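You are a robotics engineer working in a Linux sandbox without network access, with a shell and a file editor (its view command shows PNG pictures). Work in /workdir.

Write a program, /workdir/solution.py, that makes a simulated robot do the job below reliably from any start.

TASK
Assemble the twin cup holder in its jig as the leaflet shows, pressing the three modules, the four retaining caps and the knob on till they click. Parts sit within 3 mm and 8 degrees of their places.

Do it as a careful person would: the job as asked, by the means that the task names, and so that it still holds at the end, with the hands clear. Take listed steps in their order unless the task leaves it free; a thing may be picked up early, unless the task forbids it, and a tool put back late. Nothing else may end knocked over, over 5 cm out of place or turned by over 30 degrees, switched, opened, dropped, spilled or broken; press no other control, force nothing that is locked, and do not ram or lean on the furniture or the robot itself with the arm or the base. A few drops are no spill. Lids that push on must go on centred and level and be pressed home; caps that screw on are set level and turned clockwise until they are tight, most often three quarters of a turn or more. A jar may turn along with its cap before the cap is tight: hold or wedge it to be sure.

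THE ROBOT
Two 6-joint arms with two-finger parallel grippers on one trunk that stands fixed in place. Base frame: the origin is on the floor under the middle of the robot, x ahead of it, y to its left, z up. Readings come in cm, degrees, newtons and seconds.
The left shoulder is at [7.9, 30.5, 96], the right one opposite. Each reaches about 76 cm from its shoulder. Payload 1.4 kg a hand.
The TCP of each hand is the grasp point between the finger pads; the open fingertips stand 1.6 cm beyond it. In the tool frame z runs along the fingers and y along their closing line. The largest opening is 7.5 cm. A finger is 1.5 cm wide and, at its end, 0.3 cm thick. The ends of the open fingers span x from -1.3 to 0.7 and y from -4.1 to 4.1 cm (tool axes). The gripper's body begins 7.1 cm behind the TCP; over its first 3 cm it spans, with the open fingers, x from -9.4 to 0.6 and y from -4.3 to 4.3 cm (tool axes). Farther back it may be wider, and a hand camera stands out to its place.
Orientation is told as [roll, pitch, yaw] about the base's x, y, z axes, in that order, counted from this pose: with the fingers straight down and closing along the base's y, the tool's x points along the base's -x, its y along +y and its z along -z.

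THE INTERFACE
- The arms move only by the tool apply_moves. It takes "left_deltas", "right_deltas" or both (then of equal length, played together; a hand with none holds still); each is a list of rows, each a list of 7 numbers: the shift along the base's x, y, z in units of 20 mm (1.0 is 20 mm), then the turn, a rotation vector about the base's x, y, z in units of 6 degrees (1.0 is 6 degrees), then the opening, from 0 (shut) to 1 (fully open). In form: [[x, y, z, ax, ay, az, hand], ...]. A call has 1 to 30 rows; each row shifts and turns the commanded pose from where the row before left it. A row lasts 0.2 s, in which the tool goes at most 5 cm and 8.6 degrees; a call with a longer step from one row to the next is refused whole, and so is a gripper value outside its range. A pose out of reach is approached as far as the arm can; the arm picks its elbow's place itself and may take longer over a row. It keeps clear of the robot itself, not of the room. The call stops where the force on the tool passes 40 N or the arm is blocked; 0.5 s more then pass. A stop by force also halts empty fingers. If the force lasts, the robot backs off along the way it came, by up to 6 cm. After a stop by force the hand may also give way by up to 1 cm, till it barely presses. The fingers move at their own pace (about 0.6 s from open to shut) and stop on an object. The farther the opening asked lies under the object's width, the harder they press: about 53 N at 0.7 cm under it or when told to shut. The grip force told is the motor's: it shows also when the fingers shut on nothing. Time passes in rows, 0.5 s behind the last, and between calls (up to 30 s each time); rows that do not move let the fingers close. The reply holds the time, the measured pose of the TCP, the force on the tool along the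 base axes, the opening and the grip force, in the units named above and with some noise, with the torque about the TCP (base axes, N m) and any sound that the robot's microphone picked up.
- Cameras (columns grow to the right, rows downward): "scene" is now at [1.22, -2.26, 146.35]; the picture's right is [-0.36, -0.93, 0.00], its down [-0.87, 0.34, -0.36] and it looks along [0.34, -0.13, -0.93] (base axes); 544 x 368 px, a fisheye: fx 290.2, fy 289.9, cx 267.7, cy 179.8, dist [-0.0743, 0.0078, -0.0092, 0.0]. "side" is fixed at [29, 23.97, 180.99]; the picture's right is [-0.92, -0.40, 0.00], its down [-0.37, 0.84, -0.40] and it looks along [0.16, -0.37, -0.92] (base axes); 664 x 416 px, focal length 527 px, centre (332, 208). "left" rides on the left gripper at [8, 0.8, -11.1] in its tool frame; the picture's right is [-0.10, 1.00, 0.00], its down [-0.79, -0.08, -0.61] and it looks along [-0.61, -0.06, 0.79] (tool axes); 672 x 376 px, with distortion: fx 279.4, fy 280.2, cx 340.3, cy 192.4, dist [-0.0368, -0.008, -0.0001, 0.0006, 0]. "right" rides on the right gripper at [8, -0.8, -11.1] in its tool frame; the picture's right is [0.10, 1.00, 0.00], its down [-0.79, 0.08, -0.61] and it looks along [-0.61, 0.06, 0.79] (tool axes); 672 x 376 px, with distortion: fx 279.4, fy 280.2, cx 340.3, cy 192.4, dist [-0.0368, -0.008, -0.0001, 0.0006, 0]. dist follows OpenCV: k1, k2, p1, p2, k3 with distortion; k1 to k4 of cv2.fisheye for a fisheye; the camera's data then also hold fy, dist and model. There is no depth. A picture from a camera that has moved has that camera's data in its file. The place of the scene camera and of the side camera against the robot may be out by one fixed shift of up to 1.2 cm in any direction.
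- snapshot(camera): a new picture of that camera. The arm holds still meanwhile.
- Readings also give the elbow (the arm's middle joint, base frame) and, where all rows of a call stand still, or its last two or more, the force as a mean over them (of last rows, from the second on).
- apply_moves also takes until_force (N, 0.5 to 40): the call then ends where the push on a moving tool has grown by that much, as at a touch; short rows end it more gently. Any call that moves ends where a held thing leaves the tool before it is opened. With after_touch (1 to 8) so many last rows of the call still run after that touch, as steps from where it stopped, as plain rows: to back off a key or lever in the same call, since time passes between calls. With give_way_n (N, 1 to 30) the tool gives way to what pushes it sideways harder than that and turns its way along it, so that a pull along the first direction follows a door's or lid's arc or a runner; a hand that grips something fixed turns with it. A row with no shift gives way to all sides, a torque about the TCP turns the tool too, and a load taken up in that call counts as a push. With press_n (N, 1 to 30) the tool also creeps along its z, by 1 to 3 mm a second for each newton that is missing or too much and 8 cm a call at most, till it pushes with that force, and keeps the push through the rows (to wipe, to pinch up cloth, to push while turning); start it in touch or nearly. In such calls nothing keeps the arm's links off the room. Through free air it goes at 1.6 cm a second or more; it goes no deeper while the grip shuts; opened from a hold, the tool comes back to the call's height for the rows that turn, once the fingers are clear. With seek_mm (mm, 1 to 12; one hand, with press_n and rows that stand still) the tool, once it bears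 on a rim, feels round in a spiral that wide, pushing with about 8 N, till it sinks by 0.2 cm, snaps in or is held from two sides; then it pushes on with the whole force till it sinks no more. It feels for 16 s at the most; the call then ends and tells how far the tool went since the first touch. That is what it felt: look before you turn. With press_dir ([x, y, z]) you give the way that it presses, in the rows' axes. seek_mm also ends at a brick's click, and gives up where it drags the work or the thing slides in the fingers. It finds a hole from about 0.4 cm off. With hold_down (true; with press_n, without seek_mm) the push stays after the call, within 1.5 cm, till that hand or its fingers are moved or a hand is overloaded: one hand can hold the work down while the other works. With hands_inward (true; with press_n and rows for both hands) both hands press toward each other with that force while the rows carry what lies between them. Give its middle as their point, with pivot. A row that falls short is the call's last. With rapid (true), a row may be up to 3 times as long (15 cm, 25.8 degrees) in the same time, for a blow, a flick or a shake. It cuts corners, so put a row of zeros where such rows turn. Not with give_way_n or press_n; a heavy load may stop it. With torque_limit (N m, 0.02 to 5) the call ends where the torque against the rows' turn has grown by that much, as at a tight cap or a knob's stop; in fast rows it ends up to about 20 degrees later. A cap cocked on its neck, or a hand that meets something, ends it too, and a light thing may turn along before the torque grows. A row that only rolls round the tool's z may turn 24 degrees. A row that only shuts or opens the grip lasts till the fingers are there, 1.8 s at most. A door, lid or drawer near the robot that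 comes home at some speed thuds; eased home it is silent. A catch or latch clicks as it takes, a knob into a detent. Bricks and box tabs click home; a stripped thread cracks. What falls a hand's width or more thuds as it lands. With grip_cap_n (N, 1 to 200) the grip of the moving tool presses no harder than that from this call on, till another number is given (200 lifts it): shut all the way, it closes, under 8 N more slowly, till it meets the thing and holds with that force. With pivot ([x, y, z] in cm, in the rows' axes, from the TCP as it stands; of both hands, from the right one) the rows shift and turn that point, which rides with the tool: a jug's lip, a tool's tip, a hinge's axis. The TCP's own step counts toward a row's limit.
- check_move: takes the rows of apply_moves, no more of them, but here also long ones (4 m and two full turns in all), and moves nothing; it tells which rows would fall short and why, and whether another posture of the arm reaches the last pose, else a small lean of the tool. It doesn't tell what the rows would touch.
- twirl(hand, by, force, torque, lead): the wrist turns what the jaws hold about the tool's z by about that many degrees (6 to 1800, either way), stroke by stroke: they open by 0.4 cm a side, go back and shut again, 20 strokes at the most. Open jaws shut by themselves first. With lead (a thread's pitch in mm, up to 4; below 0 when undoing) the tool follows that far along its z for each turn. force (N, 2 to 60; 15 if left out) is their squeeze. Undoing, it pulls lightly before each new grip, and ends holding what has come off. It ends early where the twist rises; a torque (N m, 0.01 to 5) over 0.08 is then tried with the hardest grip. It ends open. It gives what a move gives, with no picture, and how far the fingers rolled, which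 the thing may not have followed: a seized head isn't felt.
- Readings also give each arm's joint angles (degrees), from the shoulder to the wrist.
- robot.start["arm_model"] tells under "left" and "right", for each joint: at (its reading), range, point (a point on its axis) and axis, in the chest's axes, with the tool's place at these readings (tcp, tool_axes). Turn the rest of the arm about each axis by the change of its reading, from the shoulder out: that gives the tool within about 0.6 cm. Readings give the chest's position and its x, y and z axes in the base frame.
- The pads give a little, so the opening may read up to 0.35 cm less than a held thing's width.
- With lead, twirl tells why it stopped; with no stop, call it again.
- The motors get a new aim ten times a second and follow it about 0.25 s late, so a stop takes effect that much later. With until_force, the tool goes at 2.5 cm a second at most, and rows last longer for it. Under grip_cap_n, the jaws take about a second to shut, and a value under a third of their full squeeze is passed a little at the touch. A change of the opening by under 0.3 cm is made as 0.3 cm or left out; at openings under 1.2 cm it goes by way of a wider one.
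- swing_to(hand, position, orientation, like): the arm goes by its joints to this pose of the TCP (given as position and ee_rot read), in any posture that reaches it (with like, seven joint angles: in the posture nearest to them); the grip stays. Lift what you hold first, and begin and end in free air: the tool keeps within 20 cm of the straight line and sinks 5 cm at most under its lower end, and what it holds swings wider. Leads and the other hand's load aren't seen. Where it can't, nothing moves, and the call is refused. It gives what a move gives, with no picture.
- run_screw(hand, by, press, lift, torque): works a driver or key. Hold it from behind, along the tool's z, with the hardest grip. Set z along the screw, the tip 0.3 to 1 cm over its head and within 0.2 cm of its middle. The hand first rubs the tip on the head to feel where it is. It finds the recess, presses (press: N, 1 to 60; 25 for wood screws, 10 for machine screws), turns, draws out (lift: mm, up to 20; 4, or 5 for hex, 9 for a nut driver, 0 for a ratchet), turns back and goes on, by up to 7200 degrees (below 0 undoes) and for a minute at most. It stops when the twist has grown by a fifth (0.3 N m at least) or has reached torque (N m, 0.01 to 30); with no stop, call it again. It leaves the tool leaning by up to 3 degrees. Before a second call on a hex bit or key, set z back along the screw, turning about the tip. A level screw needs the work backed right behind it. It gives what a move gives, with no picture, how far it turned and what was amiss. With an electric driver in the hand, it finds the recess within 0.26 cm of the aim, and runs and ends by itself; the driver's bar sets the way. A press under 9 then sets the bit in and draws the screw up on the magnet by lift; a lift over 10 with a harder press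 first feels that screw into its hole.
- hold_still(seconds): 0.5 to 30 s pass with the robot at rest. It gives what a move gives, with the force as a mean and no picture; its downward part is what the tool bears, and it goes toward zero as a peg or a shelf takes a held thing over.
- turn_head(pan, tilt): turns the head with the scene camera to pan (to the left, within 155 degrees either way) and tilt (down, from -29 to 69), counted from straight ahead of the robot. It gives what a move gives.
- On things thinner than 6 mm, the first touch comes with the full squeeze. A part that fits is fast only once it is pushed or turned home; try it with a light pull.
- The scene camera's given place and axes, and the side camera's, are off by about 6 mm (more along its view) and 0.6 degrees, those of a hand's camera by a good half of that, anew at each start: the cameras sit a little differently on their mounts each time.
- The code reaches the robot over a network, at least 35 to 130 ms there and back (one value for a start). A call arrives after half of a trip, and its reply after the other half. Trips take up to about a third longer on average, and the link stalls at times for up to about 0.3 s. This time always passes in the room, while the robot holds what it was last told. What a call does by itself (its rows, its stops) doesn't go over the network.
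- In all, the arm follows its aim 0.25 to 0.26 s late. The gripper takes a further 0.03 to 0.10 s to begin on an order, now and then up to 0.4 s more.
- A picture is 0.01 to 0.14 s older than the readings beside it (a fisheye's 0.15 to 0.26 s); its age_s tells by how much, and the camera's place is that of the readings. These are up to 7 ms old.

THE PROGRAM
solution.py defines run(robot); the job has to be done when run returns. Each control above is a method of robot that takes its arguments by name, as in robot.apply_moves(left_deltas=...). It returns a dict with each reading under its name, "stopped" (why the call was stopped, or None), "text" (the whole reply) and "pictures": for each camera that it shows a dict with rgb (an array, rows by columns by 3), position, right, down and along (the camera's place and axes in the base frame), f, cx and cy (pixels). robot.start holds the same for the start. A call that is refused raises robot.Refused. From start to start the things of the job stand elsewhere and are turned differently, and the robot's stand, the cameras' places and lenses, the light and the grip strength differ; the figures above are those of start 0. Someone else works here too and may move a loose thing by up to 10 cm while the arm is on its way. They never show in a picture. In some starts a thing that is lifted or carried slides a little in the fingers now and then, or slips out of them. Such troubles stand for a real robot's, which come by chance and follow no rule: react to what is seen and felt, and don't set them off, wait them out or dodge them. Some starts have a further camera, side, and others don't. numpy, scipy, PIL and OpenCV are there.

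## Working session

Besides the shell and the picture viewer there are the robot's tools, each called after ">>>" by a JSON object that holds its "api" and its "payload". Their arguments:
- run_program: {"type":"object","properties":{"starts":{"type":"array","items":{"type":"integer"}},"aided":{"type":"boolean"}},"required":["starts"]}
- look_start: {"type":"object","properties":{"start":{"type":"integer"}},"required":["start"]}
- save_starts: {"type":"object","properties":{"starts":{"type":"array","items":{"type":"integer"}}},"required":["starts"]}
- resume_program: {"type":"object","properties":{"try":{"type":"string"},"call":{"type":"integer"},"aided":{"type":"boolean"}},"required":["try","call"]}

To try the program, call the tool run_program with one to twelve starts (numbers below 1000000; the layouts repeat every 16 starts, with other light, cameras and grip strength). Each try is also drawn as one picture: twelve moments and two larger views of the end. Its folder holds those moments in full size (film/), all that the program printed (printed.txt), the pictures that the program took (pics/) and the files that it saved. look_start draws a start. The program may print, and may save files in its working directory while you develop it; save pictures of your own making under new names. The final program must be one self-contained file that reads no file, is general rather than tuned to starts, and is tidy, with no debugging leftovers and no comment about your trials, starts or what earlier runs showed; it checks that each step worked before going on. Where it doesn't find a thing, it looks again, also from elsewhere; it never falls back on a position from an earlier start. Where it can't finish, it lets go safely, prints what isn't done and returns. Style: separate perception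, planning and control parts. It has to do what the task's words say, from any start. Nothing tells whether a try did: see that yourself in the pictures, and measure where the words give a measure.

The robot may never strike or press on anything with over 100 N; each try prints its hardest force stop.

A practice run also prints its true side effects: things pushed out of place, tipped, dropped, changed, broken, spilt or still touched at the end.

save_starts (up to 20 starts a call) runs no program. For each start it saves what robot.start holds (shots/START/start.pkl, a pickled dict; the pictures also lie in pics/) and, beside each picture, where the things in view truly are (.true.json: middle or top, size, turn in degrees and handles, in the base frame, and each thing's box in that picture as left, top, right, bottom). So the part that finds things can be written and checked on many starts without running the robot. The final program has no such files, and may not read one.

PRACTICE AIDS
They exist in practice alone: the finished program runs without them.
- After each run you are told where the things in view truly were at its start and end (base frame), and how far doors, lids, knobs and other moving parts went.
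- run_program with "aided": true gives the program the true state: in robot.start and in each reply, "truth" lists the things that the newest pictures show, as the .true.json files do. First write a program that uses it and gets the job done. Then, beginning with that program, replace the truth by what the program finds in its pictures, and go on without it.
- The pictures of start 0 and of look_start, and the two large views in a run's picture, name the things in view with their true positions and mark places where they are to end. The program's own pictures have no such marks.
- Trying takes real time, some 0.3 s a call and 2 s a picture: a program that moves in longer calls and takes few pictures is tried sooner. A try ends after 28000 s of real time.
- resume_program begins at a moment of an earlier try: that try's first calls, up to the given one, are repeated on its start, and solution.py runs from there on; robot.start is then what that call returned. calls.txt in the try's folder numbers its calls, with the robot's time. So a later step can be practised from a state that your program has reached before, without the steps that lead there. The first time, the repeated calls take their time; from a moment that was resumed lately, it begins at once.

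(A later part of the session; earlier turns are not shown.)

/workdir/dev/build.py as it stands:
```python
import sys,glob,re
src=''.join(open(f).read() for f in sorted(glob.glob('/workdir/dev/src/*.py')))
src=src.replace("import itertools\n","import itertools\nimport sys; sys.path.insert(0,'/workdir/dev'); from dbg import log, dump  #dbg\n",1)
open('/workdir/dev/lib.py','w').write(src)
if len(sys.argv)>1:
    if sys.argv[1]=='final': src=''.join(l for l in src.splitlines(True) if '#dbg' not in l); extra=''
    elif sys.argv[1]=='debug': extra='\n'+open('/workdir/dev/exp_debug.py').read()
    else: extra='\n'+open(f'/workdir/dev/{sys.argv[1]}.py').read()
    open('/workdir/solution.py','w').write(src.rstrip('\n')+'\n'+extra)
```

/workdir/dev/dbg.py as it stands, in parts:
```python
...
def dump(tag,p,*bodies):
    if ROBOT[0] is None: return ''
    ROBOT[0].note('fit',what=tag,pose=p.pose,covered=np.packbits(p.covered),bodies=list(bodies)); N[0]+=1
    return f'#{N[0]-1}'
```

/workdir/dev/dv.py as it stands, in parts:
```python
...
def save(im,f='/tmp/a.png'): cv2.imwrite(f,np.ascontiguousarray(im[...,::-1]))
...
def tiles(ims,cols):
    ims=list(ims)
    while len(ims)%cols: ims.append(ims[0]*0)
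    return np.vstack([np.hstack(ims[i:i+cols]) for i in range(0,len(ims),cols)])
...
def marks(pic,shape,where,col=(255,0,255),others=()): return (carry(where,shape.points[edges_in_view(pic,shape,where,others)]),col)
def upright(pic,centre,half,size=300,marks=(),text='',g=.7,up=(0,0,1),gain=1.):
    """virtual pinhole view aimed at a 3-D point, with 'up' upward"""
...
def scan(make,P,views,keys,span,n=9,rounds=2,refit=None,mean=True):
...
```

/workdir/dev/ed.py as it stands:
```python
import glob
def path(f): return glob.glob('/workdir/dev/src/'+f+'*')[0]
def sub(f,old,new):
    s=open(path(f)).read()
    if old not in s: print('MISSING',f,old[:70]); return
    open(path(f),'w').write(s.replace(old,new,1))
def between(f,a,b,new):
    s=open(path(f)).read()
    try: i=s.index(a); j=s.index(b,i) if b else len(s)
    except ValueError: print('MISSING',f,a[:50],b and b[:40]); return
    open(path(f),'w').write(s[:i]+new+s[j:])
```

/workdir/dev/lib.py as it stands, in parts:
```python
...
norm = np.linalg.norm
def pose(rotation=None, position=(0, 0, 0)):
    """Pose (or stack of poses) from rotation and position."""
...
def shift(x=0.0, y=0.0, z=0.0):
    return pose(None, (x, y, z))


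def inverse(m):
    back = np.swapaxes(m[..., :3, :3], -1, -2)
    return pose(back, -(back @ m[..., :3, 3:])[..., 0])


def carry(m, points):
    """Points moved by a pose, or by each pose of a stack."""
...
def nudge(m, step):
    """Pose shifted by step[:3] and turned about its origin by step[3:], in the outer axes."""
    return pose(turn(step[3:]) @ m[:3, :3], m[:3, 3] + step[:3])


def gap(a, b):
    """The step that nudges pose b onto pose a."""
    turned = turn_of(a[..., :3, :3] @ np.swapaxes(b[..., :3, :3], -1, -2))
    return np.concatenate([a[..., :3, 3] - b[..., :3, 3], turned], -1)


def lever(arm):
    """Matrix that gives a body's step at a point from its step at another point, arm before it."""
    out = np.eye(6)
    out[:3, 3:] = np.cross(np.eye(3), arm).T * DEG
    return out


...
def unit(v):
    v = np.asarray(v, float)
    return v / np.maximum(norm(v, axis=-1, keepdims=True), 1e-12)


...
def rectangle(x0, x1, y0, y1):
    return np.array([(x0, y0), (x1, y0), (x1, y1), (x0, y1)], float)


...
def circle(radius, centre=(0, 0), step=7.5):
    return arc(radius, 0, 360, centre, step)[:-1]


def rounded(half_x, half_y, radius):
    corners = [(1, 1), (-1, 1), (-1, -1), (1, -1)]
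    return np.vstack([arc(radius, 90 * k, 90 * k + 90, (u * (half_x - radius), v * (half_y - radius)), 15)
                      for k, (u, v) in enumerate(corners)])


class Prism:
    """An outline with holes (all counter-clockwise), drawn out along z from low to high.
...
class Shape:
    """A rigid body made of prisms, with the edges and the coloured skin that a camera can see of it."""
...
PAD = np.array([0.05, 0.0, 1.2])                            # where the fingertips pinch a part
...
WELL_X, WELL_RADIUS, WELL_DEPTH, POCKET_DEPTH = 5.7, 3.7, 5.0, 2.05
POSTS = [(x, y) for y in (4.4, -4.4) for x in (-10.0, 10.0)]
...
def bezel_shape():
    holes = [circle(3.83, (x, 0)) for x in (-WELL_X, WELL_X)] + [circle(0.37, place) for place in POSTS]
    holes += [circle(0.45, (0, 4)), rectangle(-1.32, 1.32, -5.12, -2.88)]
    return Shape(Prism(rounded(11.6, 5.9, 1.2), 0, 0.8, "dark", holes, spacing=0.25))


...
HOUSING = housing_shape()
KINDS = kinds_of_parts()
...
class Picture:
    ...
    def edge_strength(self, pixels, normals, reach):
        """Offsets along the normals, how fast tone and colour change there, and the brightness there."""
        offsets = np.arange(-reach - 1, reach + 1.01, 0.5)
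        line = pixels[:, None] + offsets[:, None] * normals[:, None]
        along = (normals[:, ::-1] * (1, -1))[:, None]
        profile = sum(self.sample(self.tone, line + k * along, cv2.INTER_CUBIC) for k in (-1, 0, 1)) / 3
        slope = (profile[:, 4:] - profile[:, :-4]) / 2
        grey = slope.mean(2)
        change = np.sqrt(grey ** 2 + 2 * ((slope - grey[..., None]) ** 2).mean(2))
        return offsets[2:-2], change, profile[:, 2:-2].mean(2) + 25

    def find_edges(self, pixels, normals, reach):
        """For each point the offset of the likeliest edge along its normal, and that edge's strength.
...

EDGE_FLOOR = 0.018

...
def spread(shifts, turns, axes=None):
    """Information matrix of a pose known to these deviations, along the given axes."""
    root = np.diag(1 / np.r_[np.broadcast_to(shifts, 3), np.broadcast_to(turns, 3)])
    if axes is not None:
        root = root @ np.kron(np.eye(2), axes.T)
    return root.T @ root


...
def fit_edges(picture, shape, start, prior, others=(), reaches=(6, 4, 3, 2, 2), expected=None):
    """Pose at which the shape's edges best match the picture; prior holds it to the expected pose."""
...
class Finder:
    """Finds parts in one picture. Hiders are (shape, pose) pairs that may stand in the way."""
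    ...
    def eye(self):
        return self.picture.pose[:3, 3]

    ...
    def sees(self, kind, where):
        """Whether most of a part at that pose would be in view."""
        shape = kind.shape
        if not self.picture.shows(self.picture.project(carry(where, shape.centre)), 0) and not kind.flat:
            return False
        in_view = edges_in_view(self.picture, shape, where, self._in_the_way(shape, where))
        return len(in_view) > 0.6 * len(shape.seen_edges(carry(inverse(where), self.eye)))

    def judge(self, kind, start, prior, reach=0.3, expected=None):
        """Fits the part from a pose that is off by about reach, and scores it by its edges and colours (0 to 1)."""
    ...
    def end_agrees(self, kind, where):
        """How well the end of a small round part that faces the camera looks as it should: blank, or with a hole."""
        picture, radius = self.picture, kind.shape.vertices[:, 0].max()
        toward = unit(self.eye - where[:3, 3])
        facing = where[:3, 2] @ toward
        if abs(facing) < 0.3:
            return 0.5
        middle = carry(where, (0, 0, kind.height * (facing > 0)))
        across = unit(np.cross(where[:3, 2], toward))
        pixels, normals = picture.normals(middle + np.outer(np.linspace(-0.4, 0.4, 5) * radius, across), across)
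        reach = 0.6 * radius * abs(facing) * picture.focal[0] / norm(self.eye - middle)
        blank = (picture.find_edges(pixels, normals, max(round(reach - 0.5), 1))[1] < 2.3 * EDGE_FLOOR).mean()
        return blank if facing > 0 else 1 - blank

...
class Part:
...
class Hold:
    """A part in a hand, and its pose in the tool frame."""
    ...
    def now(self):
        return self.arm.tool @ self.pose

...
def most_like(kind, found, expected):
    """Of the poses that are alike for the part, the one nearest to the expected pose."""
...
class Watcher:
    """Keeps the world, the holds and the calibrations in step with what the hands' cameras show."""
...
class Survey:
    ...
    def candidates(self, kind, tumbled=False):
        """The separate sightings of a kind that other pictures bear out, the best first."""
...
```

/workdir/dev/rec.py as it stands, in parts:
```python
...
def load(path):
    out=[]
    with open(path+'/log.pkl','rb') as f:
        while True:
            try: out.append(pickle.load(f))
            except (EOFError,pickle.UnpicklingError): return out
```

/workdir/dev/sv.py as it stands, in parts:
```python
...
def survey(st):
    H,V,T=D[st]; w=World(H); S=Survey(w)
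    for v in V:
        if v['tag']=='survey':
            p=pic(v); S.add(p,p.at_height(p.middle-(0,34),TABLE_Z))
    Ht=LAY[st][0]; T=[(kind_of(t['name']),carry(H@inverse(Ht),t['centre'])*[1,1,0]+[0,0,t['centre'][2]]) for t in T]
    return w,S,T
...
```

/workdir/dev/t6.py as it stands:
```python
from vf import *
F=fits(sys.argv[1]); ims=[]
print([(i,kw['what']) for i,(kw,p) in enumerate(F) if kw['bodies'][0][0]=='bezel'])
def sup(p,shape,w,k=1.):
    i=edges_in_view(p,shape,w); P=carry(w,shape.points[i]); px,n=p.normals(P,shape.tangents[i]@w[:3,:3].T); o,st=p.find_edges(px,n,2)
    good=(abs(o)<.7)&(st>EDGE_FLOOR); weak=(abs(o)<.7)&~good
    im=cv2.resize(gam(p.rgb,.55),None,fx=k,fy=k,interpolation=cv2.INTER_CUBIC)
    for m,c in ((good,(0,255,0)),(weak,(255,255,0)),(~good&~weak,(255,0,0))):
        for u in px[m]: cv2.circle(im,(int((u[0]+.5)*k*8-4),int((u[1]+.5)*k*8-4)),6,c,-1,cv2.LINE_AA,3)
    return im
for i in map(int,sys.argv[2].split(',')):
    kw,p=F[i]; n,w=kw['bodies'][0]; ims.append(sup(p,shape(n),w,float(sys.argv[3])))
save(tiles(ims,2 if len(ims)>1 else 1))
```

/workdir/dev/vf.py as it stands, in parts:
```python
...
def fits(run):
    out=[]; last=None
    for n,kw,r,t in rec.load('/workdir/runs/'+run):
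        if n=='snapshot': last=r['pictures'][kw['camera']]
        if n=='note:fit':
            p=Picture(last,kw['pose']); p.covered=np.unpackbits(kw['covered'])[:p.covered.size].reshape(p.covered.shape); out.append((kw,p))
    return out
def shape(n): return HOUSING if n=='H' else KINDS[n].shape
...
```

View /tmp/a.png

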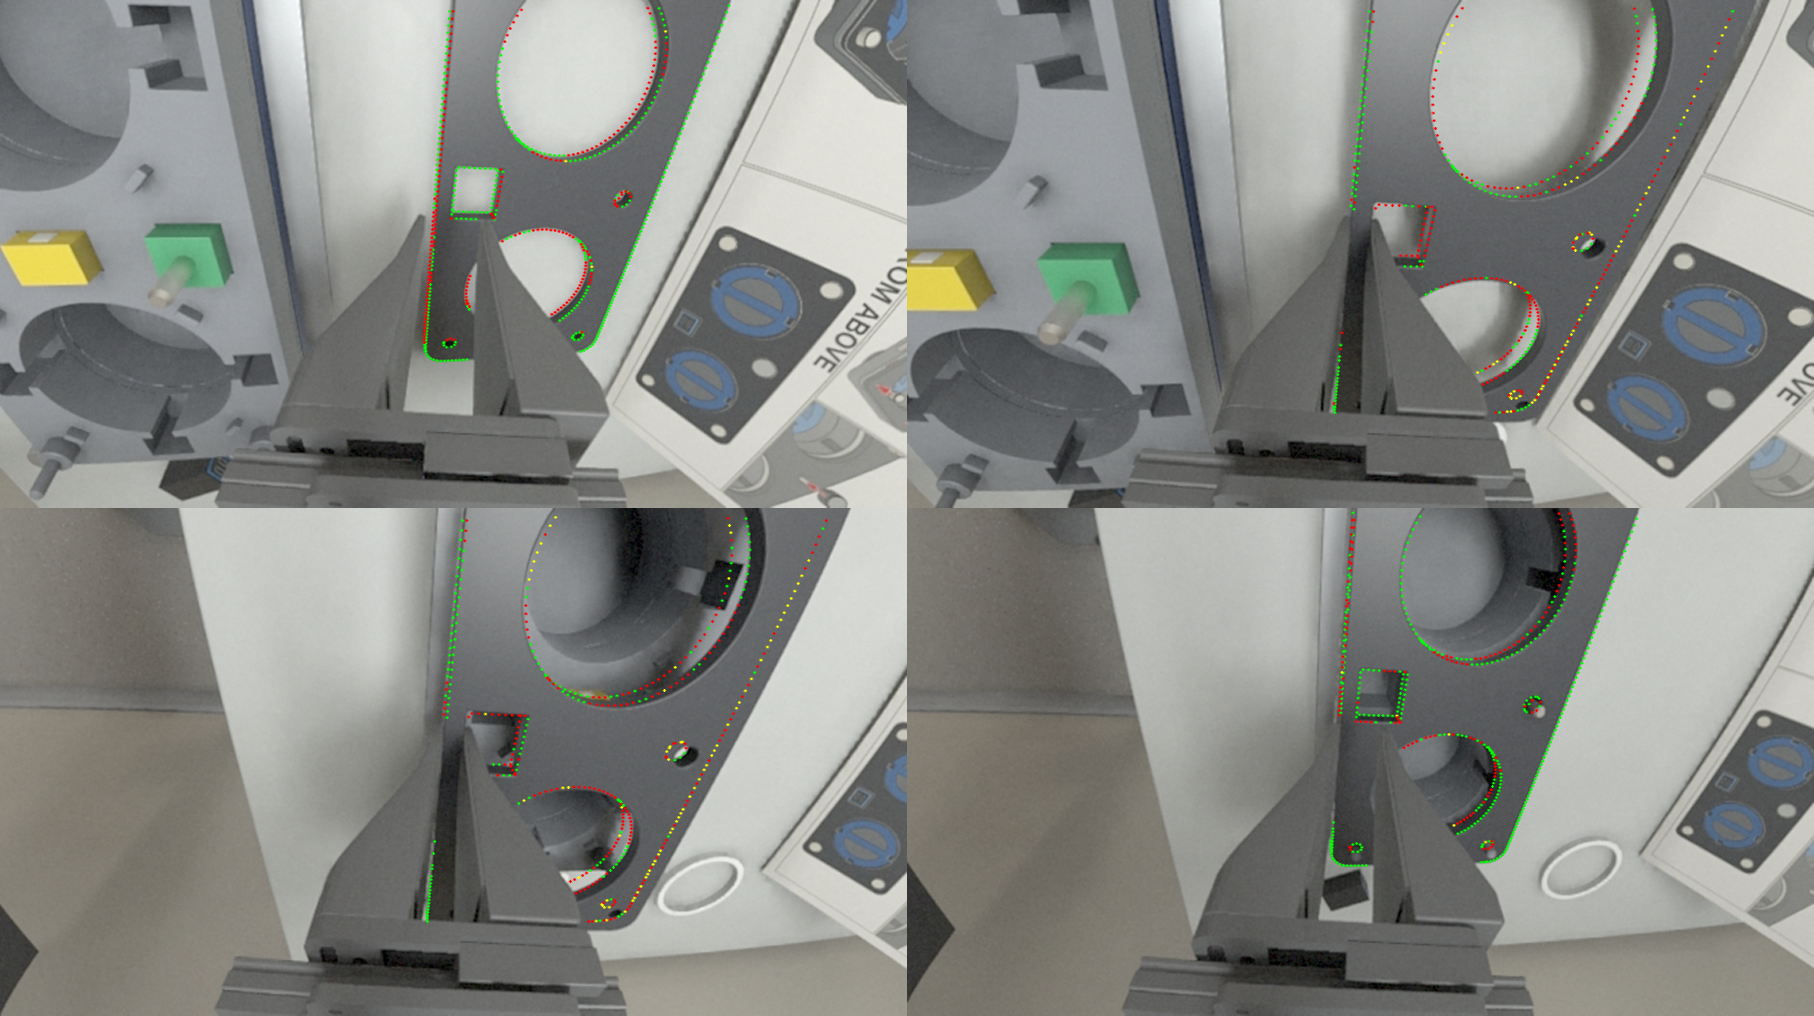

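```bash
cd /workdir/dev; python - <<'E'
from vf import *
F=fits('018_start10'); K=KINDS['bezel']; kw,p=F[67]; w=kw['bodies'][0][1]
ims=[upright(p,carry(w,c),h,450,[marks(p,K.shape,w)] if m else [],g=.5) for m in (0,1) for c,h in (((5.7,2,.4),4.5),((0,-4,.4),2.5),((0,4,.4),1.5))]
F=fits('018_start0'); 
print([(i,kw['what']) for i,(kw,p) in enumerate(F) if kw['bodies'][0][0]=='bezel'])
save(tiles(ims,3))
E
```

```text
[(94, 'locate')]
```

View /tmp/a.png

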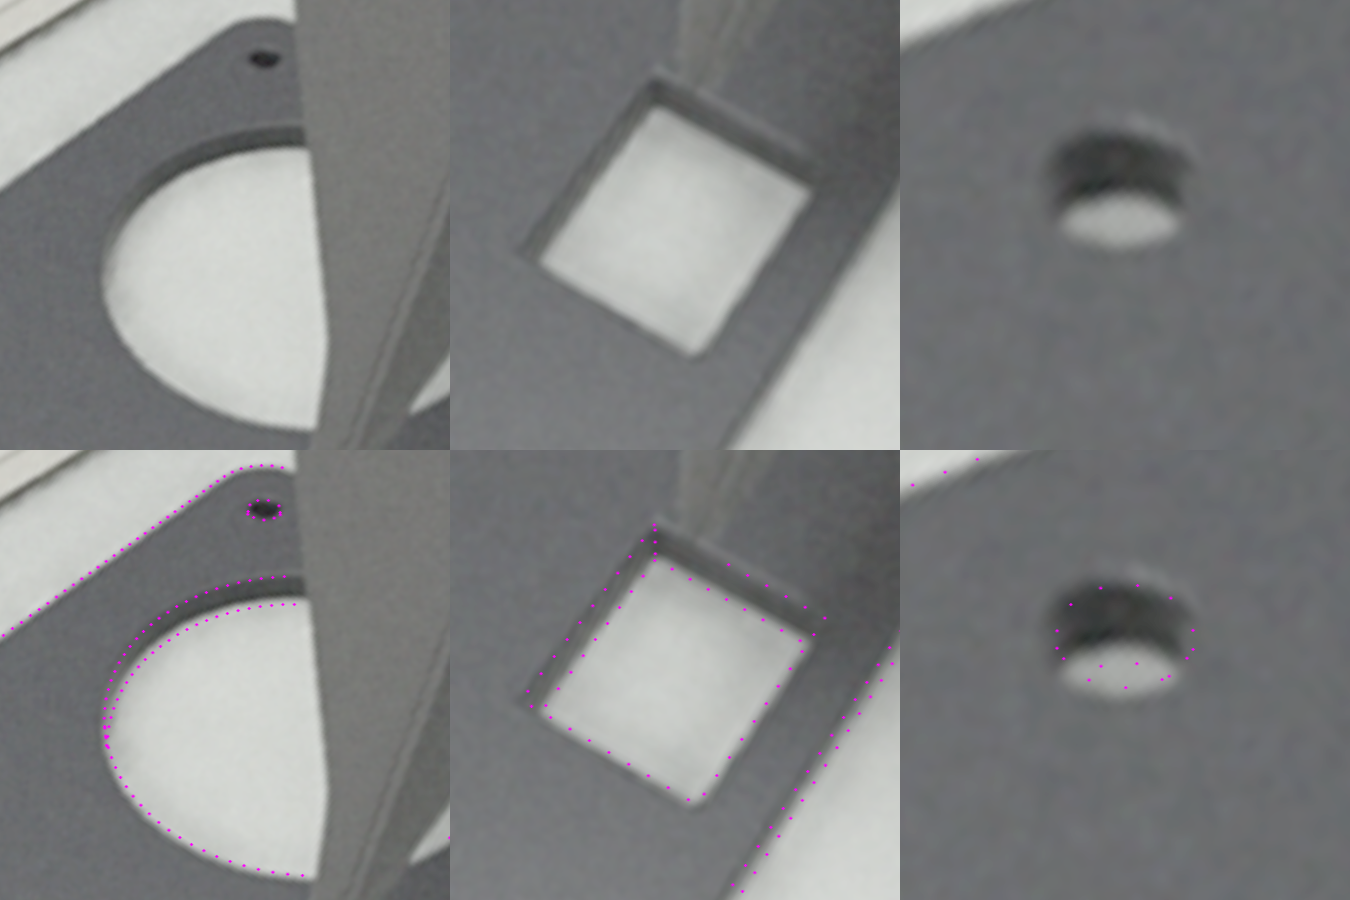

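```bash
cd /workdir/dev; cat > t2.py <<'E'
from sv import *
from vf import fits
def make(P):
    holes=[circle(P['well'],(x,0)) for x in (-WELL_X,WELL_X)]+[circle(P['post'],pl) for pl in POSTS]+[circle(P['shaft'],(0,4)),rectangle(-P['wx'],P['wx'],-4-P['wy'],-4+P['wy'])]
    return Shape(Prism(rounded(P['hx'],P['hy'],1.2),0,P['h'],'dark',holes,bevel=P['b'],spacing=.25))
K=KINDS['bezel']; V=[]
for run,i in (('018_start10',67),('018_start0',94),('018_start10',78)):
    kw,p=fits(run)[i]; V.append((p,kw['bodies'][0][1]))
for st in (0,2,3,5):
    w,S,T=survey(st); s=S.candidates(K)[0]
    for f in sorted((f for f,_ in S.views if f.sees(K,s.fit.pose)),key=lambda f:norm(f.eye-s.middle))[:1]:
        t=f.judge(K,s.fit.pose,spread((1,1,.5),(1,1,5)),.8); V.append((f.picture,t.fit.pose))
def refit(sh,V): return [(p,fit_edges(p,sh,w,spread((1,1,.5),(1,1,5)),(),(3,2,2)).pose) for p,w in V]
P=dict(well=3.85,post=.37,shaft=.45,wx=1.32,wy=1.12,hx=11.6,hy=5.9,h=.8,b=.2)
V=refit(make(P),V)
P,V=scan(make,P,V,['b','well','wx','wy','hy','hx','h','shaft','post'],dict(b=.15,well=.08,wx=.08,wy=.08,hy=.08,hx=.08,h=.08,shaft=.08,post=.08),n=5,rounds=2,refit=refit,mean=False)
for sh in (K.shape,make(P)): print(np.array([fit_edges(p,sh,w,spread((1,1,.5),(1,1,5)),(),(3,2,2)).support for p,w in V]))
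E
time python t2.py
```

```text
{'well': 3.867, 'post': 0.43, 'shaft': 0.51, 'wx': 1.34, 'wy': 1.093, 'hx': 11.63, 'hy': 5.884, 'h': 0.795, 'b': 0.248}
{'well': 3.853, 'post': 0.46, 'shaft': 0.515, 'wx': 1.324, 'wy': 1.123, 'hx': 11.634, 'hy': 5.877, 'h': 0.812, 'b': 0.231}
[0.57 0.66 0.7  0.83 0.82 0.64 0.75]
[0.74 0.78 0.73 0.82 0.88 0.67 0.87]
real	0m48.842s
user	0m48.602s
sys	0m0.411s
```

```bash
cd /workdir/dev; python - <<'E'
from ed import *
between('30','def bezel_shape','def cap_shape','''def bezel_shape():
    holes = [circle(3.85, (x, 0)) for x in (-WELL_X, WELL_X)] + [circle(0.42, place) for place in POSTS]
    holes += [circle(0.5, (0, 4)), rectangle(-1.32, 1.32, -5.12, -2.88)]
    return Shape(Prism(rounded(11.6, 5.9, 1.2), 0, 0.8, "dark", holes, bevel=0.24, spacing=0.25))


''')
between('57','    def in_hand','    def over_housing','''    @staticmethod
    def in_hand(hold, picture, loose=1.0, hiders=()):
        """Refines a hold, and tells whether the picture shows the part in it."""
        tool, kind, finder = hold.arm.tool, hold.part.kind, Finder(picture, hiders)
        pinch = carry(tool, PAD)
        ray, about_pinch = unit(pinch - picture.pose[:3, 3]), lever(pinch - hold.now[:3, 3])

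        def fit(step, shifts, turns, depth):
            """One view tells little of the depth, so that is held close to what it was."""
            prior = spread(shifts, turns, tool[:3, :3]) + np.outer(*[np.r_[ray, 0, 0, 0] / depth] * 2)
            start = shift(*pinch) @ nudge(np.eye(4), step) @ shift(*-pinch) @ hold.now
            return finder.judge(kind, start, about_pinch.T @ prior @ about_pinch, 0.35).fit

        turns = np.array((2, 3, 2) if kind.flat else (0.15, 0.15, 0.15))
        best = fit(np.zeros(6), np.array([0.15, 0.03, 0.15]) * loose, turns * loose, 0.02)
        if best.support < 0.7:
            x, y, _ = tool[:3, :3].T
            slides, sways = (np.outer(np.arange(-2, 3), way) for way in (0.4 * np.cross(ray, y), 4 * x))
            steps = [np.r_[slide * (not kind.flat), sway * kind.flat + pitch * y * (8 if kind.flat else 15)]
                     for (slide, sway), pitch in itertools.product(zip(slides, sways), (0, -1, 1))]
            slipped = max((fit(step, (0.3, 0.03, 0.3), (turns[0], 4, turns[2]), 0.02 + 0.2 * kind.flat) for step in steps),
                          key=lambda f: f.support * min(f.count, best.count + 20))
            log('  slipped', best.support, slipped.support)  #dbg
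            best = slipped if slipped.support > max(best.support + 0.15, 0.5) else best
        found = inverse(tool) @ most_like(kind, best.pose, hold.now)
        log('  held', dump('held', picture, (kind.name, best.pose)), best.support, best.count, gap(found, hold.pose))  #dbg
        if best.support > 0.4:
            hold.pose = found
        return best.support > 0.4

''')
E
python build.py; cat > t5.py <<'E'
from vf import *
import glob,collections,types
ims=[]
for run in sorted(glob.glob('/workdir/runs/018*'))+sorted(glob.glob('/workdir/runs/017*')):
    run=run.split('/')[-1]; H=None; L=rec.load('/workdir/runs/'+run); cam=[]
    for n,kw,r,t in L:
        if n=='snapshot': last=kw['camera']
        if n=='note:fit': cam.append(last)
    for i,(kw,p) in enumerate(fits(run)):
        n,w=kw['bodies'][0]
        if n=='H': H=w
        if kw['what']=='held':
            st=pickle.load(open(sorted(glob.glob(f'/workdir/runs/{run}/state_*'))[0],'rb')); c=st['arms'][cam[i]][1]
            tool=p.pose@inverse(nudge(c['mount'],c['values'][3:9])); K=KINDS[n]
            hold=Hold(types.SimpleNamespace(tool=tool),Part(K,w),inverse(tool)@w,1); t0=time.process_time()
            ok=Watcher.in_hand(hold,p,1.,[(HOUSING,H)]); g=gap(hold.now,w)
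            if not ok or norm(g[:3])>.2 or norm(g[3:])>2:
                s=fit_edges(p,K.shape,hold.now,spread(.01,.1),[(HOUSING,H)],(2,)); print(run,i,n,ok,round(s.support,2),gap(hold.pose,inverse(tool)@w),f'{time.process_time()-t0:.1f}s')
                ims.append(upright(p,carry(tool,PAD),K.shape.radius*.8+1.5,300,[marks(p,K.shape,hold.now)],f'{run} {i}'))
save(tiles(ims[:20],5))
E
python t5.py
```

```text
018_start0 36 dimmer True 0.63 [ -1.04  -0.03  -0.54  -0.04 -22.68  -0.02] 0.5s
018_start0 75 charger True 0.92 [-0.05 -0.   -0.01 -0.   -3.08  0.  ] 0.1s
018_start10 68 bezel True 0.69 [ 0.12  0.07 -0.34 -5.73  0.16 -0.89] 0.5s
018_start10 70 bezel True 0.71 [ 0.12  0.06 -0.31 -4.66 -0.19 -0.67] 0.7s
018_start10 72 bezel True 0.75 [ 0.17 -0.01 -0.48 -3.64 -0.15 -0.27] 0.7s
018_start10 74 bezel True 0.69 [ 0.01  0.09 -0.28 -4.78 -0.37 -0.32] 0.7s
018_start10 76 bezel True 0.7 [ 0.07  0.1  -0.31 -5.08 -0.42 -0.37] 0.9s
018_start10 81 knob True 0.96 [-0.75  0.02 -0.58 -0.01  3.92 -0.  ] 0.1s
018_start10 83 knob False 0.35 [0. 0. 0. 0. 0. 0.] 0.2s
018_start10 85 knob True 0.53 [ 0.61  0.03  0.28  0.01  8.58 -0.01] 0.2s
018_start10 87 knob True 0.6 [-0.3  -0.01 -0.34 -0.    9.96 -0.01] 0.2s
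018_start10 89 knob True 0.62 [-0.34  0.   -0.25 -0.    1.69 -0.  ] 0.2s
018_start8 21 charger True 0.73 [ 0.    0.01  0.14 -0.03 -2.17  0.01] 0.3s
018_start8 24 charger True 0.87 [ 0.67  0.02  0.51 -0.02 15.42 -0.01] 0.3s
018_start8 33 charger True 0.79 [ 0.72 -0.12 -0.04  0.08 17.7  -0.03] 0.5s
018_start8 35 charger True 0.84 [-0.03  0.01 -0.56  0.01 18.98 -0.01] 0.9s
018_start8 87 grip finger True 0.66 [ 0.22 -0.   -0.11 -0.    7.49 -0.  ] 0.7s
017_start0 86 dimmer True 0.74 [-0.11 -0.01  0.14 -0.07 -9.61  0.07] 0.5s
017_start0 92 dimmer True 0.86 [ -0.54  -0.01   0.1   -0.08 -13.97   0.06] 0.2s
017_start0 96 dimmer True 0.84 [-0.33 -0.01  0.08 -0.02 -9.15  0.02] 0.8s
017_start10 30 charger True 0.78 [ 0.76  0.01  0.04  0.   12.74  0.01] 0.3s
017_start10 34 charger True 0.77 [ -0.25   0.     0.25  -0.   -14.31   0.01] 0.3s
017_start10 36 charger True 0.74 [ 0.26 -0.   -0.38  0.01 16.54 -0.  ] 0.4s
017_start10 38 charger True 0.76 [ 0.25 -0.    0.17 -0.   -0.01  0.  ] 0.0s
017_start10 42 charger True 0.81 [ 0.97  0.01 -0.24 -0.01 26.7   0.01] 0.3s
017_start8 23 ring False 0.5 [0. 0. 0. 0. 0. 0.] 0.3s
```

View /tmp/a.png

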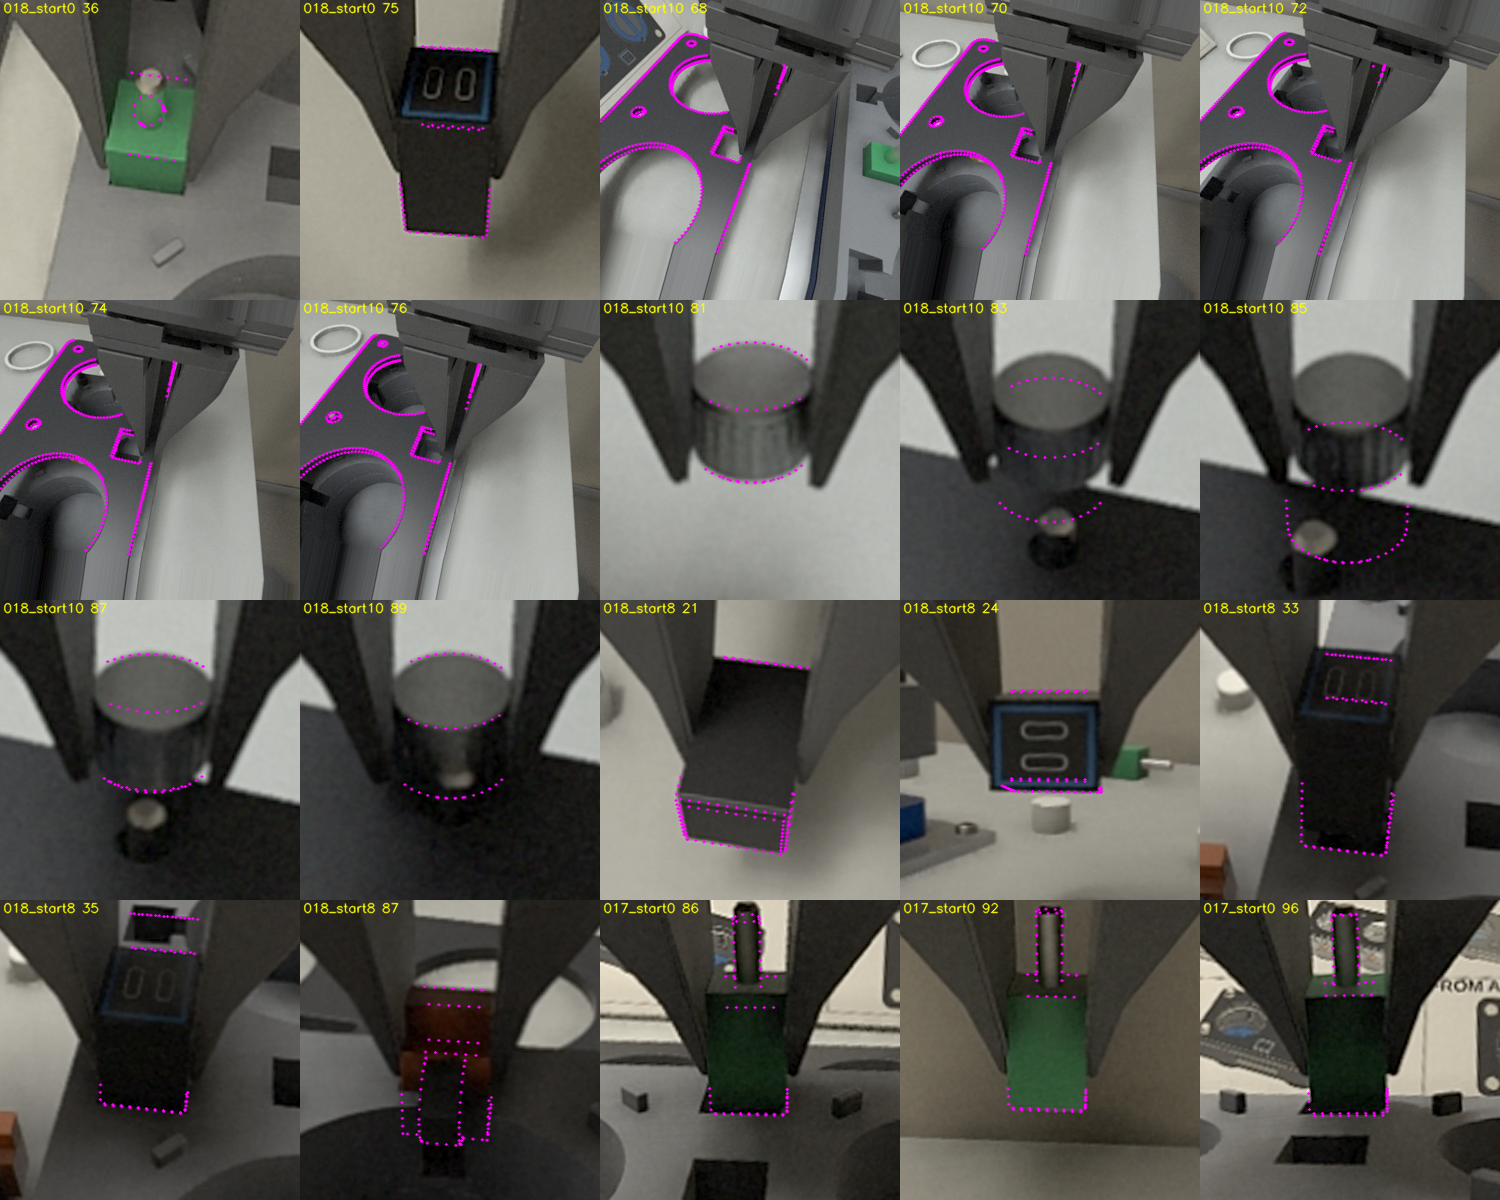

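```bash
cd /workdir/dev; cat > t4.py <<'E'
from vf import *
rng=np.random.default_rng(0)
for run in ('018_start0','018_start8','018_start10','018_start1','018_start2','018_start6','017_start12','017_start5'):
    F=fits(run); L=[];S=[];C=[]
    for kw,p in F[::max(1,len(F)//8)]:
        px=rng.uniform((10,10),(660,366),(3000,2)); a=rng.uniform(0,7,3000); n=np.c_[np.cos(a),np.sin(a)]
        o,c,l=p.edge_strength(px,n,2); o,s=p.find_edges(px,n,2); m=len(l[0])//2
        L+=list(l[:,m]-25); S+=list(s*l[:,m]); C+=list(c[:,m])
    L,S,C=map(np.array,(L,S,C))
    print(run,' '.join(f'{a}-{b}: {np.median(C[m]):.1f} {np.median(S[m]):.1f}/{np.percentile(S[m],75):.1f} |' for a,b in ((0,15),(15,35),(35,70),(70,130),(130,240)) if (m:=(L>a)&(L<b)).sum()>50))
E
python t4.py
```

```text
018_start0 0-15: 0.8 0.8/1.5 | 15-35: 0.7 0.8/1.4 | 35-70: 0.8 0.8/1.6 | 70-130: 0.8 0.9/1.9 | 130-240: 0.8 0.9/1.7 |
018_start8 0-15: 0.6 0.6/1.2 | 15-35: 0.6 0.6/1.2 | 35-70: 1.0 0.9/2.4 | 70-130: 0.7 0.7/1.3 | 130-240: 0.7 0.7/1.5 |
018_start10 0-15: 0.8 0.8/1.3 | 15-35: 0.8 0.8/1.4 | 35-70: 0.8 0.8/1.5 | 70-130: 0.8 0.8/1.4 | 130-240: 0.9 0.9/1.5 |
018_start1 0-15: 0.6 0.5/1.2 | 15-35: 0.7 0.6/1.4 | 35-70: 1.1 0.8/2.3 | 70-130: 0.8 0.7/1.9 | 130-240: 0.8 0.7/1.7 |
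018_start2 0-15: 0.8 0.8/1.8 | 15-35: 0.7 0.7/1.4 | 35-70: 0.9 0.8/2.1 | 70-130: 0.7 0.7/1.5 | 130-240: 0.9 0.9/1.8 |
018_start6 0-15: 0.7 0.6/1.3 | 15-35: 0.9 0.8/1.7 | 35-70: 1.0 0.9/2.0 | 70-130: 0.9 0.9/1.9 | 130-240: 0.9 0.9/1.8 |
017_start12 0-15: 0.7 0.6/1.1 | 15-35: 0.7 0.6/1.2 | 35-70: 0.9 0.8/1.9 | 70-130: 0.8 0.7/1.6 | 130-240: 0.8 0.7/1.4 |
017_start5 0-15: 0.6 0.7/1.5 | 15-35: 0.5 0.5/1.2 | 35-70: 0.6 0.6/1.9 | 70-130: 0.7 0.7/1.6 | 130-240: 0.8 0.8/1.9 |
```

```bash
cd /workdir/dev; python - <<'E'
from ed import *
sub('40','profile[:, 2:-2].mean(2) + 25','profile[:, 2:-2].mean(2) + 70')
sub('40','EDGE_FLOOR = 0.018','EDGE_FLOOR = 0.0145')
sub('47','< 2.3 * EDGE_FLOOR','< 2 * EDGE_FLOOR')
between('57','        if best.support < 0.7:','            log(\'  slipped','''        if best.support < 0.7 and (kind.flat or loose > 1):
            x, y, _ = tool[:3, :3].T
            if kind.flat:
                steps = [np.r_[0, 0, 0, sway * x + pitch * y] for sway in range(-8, 9, 4) for pitch in (-8, 0, 8)]
            else:
                steps = [np.r_[slide * np.cross(ray, y), 0, 0, 0] for slide in (-0.9, -0.45, 0.45, 0.9)]
            slipped = max((fit(step, (0.3, 0.03, 0.3), 1.5 * turns, 0.02 + 0.2 * kind.flat) for step in steps),
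                          key=lambda f: f.support * min(f.count, best.count + 20))
''')
E
python build.py; sed -i 's/Watcher.in_hand(hold,p,1.,/Watcher.in_hand(hold,p,1.5,/' t5.py; python t5.py; cat > t7.py <<'E'
from vf import *
import glob,collections
R=collections.defaultdict(list)
for run in sorted(glob.glob('/workdir/runs/018*'))+sorted(glob.glob('/workdir/runs/017*')):
    run=run.split('/')[-1]; F=fits(run); H=None
    for i,(kw,p) in enumerate(F):
        n,w=kw['bodies'][0]
        if n=='H': H=w
        if n=='H':
            if i%3==0: R['anchor','H'].append((0,fit_edges(p,HOUSING,w,spread(.05,.3),(),(2,2)).support))
        else:
            s=Finder(p,[(HOUSING,H)]).judge(KINDS[n],w,spread(.05,.3),.1); R[kw['what'],n].append((s.score,s.fit.support))
for k,v in sorted(R.items()): v=np.array(v); print(k,len(v),'score',np.percentile(v[:,0],[0,10,50,100]),'sup',np.percentile(v[:,1],[0,10,50,100]))
E
python t7.py
```

```text
018_start10 68 bezel True 0.68 [ 0.12  0.07 -0.33 -5.75  0.16 -0.9 ] 0.5s
018_start10 70 bezel True 0.7 [ 0.11  0.06 -0.3  -4.67 -0.19 -0.68] 0.7s
018_start10 72 bezel True 0.69 [ 0.01  0.1  -0.25 -4.95 -0.5  -0.14] 0.8s
018_start10 74 bezel True 0.67 [ 0.02  0.09 -0.29 -4.77 -0.36 -0.32] 0.7s
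018_start10 76 bezel True 0.68 [ 0.08  0.1  -0.32 -5.05 -0.42 -0.36] 0.9s
018_start10 81 knob True 0.66 [-0.84  0.02 -0.56  0.01  0.08 -0.  ] 0.0s
018_start10 83 knob True 0.63 [-0.36  0.01 -0.24 -0.    0.04  0.  ] 0.1s
018_start10 85 knob True 0.67 [-0.44  0.02 -0.29  0.01  0.03 -0.  ] 0.1s
018_start10 87 knob True 0.53 [-0.38  0.02 -0.25  0.02  0.09 -0.  ] 0.1s
018_start10 89 knob True 0.53 [-0.37  0.01 -0.25  0.01  0.1  -0.  ] 0.1s
018_start8 87 grip finger False 0.39 [0. 0. 0. 0. 0. 0.] 0.2s
017_start0 92 dimmer True 0.64 [-0.2  -0.   -0.13  0.04 -0.   -0.07] 0.1s
017_start10 34 charger True 0.63 [ 0.2   0.    0.14 -0.01 -0.21  0.02] 0.1s
017_start10 38 charger True 0.76 [ 0.25 -0.    0.17 -0.   -0.02  0.01] 0.0s
017_start10 42 charger True 0.56 [ 0.31  0.01  0.21 -0.05  0.07  0.04] 0.1s
017_start10 44 charger True 0.7 [ 0.67  0.01  0.45  0.06 -0.02  0.01] 0.1s
017_start8 23 ring False 0.5 [0. 0. 0. 0. 0. 0.] 0.4s
('anchor', 'H') 150 score [0. 0. 0. 0.] sup [0.3  0.83 0.94 0.99]
('anchor', 'bezel') 10 score [0.13 0.13 0.16 0.21] sup [0.59 0.61 0.63 0.69]
('held', 'bezel') 5 score [0.06 0.08 0.15 0.32] sup [0.34 0.36 0.39 0.43]
('held', 'charger') 32 score [0.16 0.19 0.31 0.99] sup [0.43 0.5  0.68 0.99]
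('held', 'dimmer') 61 score [0.02 0.09 0.42 0.89] sup [0.49 0.63 0.75 0.92]
('held', 'grip finger') 13 score [0.07 0.16 0.67 0.93] sup [0.39 0.54 0.78 0.9 ]
('held', 'knob') 5 score [0.06 0.08 0.12 0.22] sup [0.13 0.16 0.26 0.32]
('held', 'lamp') 48 score [0.15 0.35 0.5  0.75] sup [0.47 0.81 0.96 1.  ]
('held', 'ring') 3 score [0.51 0.53 0.59 0.6 ] sup [0.51 0.53 0.59 0.6 ]
('locate', 'bezel') 2 score [0.72 0.72 0.72 0.73] sup [0.74 0.74 0.74 0.75]
('locate', 'charger') 10 score [0.6  0.61 0.75 0.94] sup [0.74 0.78 0.84 0.94]
('locate', 'dimmer') 37 score [0.33 0.63 0.82 1.02] sup [0.46 0.65 0.83 0.98]
('locate', 'grip finger') 8 score [-0.17  0.2   0.82  0.88] sup [0.05 0.31 0.84 0.94]
('locate', 'knob') 1 score [0.33 0.33 0.33 0.33] sup [0.55 0.55 0.55 0.55]
('locate', 'lamp') 18 score [0.04 0.6  0.95 1.  ] sup [0.02 0.71 0.96 1.  ]
('locate', 'mat') 3 score [0.84 0.84 0.85 0.87] sup [0.85 0.85 0.85 0.87]
('locate', 'ring') 1 score [0.89 0.89 0.89 0.89] sup [0.89 0.89 0.89 0.89]
('placed', 'bezel') 1 score [0.22 0.22 0.22 0.22] sup [0.74 0.74 0.74 0.74]
('placed', 'charger') 6 score [0.45 0.49 0.63 0.67] sup [0.75 0.78 0.83 0.9 ]
('placed', 'dimmer') 6 score [0.62 0.64 0.68 0.79] sup [0.75 0.77 0.82 0.93]
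('placed', 'grip finger') 3 score [0.88 0.88 0.88 0.97] sup [0.81 0.82 0.84 0.94]
('placed', 'knob') 3 score [0.12 0.13 0.2  0.21] sup [0.2  0.23 0.33 0.35]
('placed', 'lamp') 10 score [0.62 0.65 0.74 0.99] sup [0.77 0.78 0.84 1.  ]
('placed', 'ring') 1 score [0.84 0.84 0.84 0.84] sup [0.84 0.84 0.84 0.84]
```

```bash
cd /workdir/dev; grep -n "held\|ring" /workdir/runs/017_start8/out.txt | sed -n 1,14p | cut -c1-140; python t6.py 017_start8 19,21,23,25 1.2 | cut -c1-10
```

```text
23:68   cand ring .97 1.00 [-22.64 18.56 -5.68] False
24:68   cand ring .90 1.00 [20.45 18.58 -5.54] False
25:68   cand ring .55 1.00 [-5.79 19.26 -6.61] False
26:68   cand ring .51 1.00 [6.11 17.06 -6.35] True
27:68   cand ring .30 1.00 [-19.37 -11.89 -6.30] False
28:68   cand ring .29 1.00 [16.22 25.45 -5.55] False
29:68   cand ring .27 1.00 [-19.48 5.47 -6.20] False
102:117 FAR ring 66.36
103:117 plan ring left  lean 50 50 cost 8.49 place 0 .00 pad [-3.51 -2.03 .75]
105:125   locate ring #22 .89 1.00 .30 [.10 .13 -.26 .06 .07 -.00]
110:133   held #23 .48 .48 365 [.32 .04 -.11 -1.41 .36 1.67]
112:140   held #25 .59 .59 357 [.01 -.01 -.03 .11 .83 -.18]
121:149   held #27 .62 .62 331 [-.03 .01 -.04 -.54 -.15 .68]
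123:149 ATTEMPT ring 0 True True
[]
```

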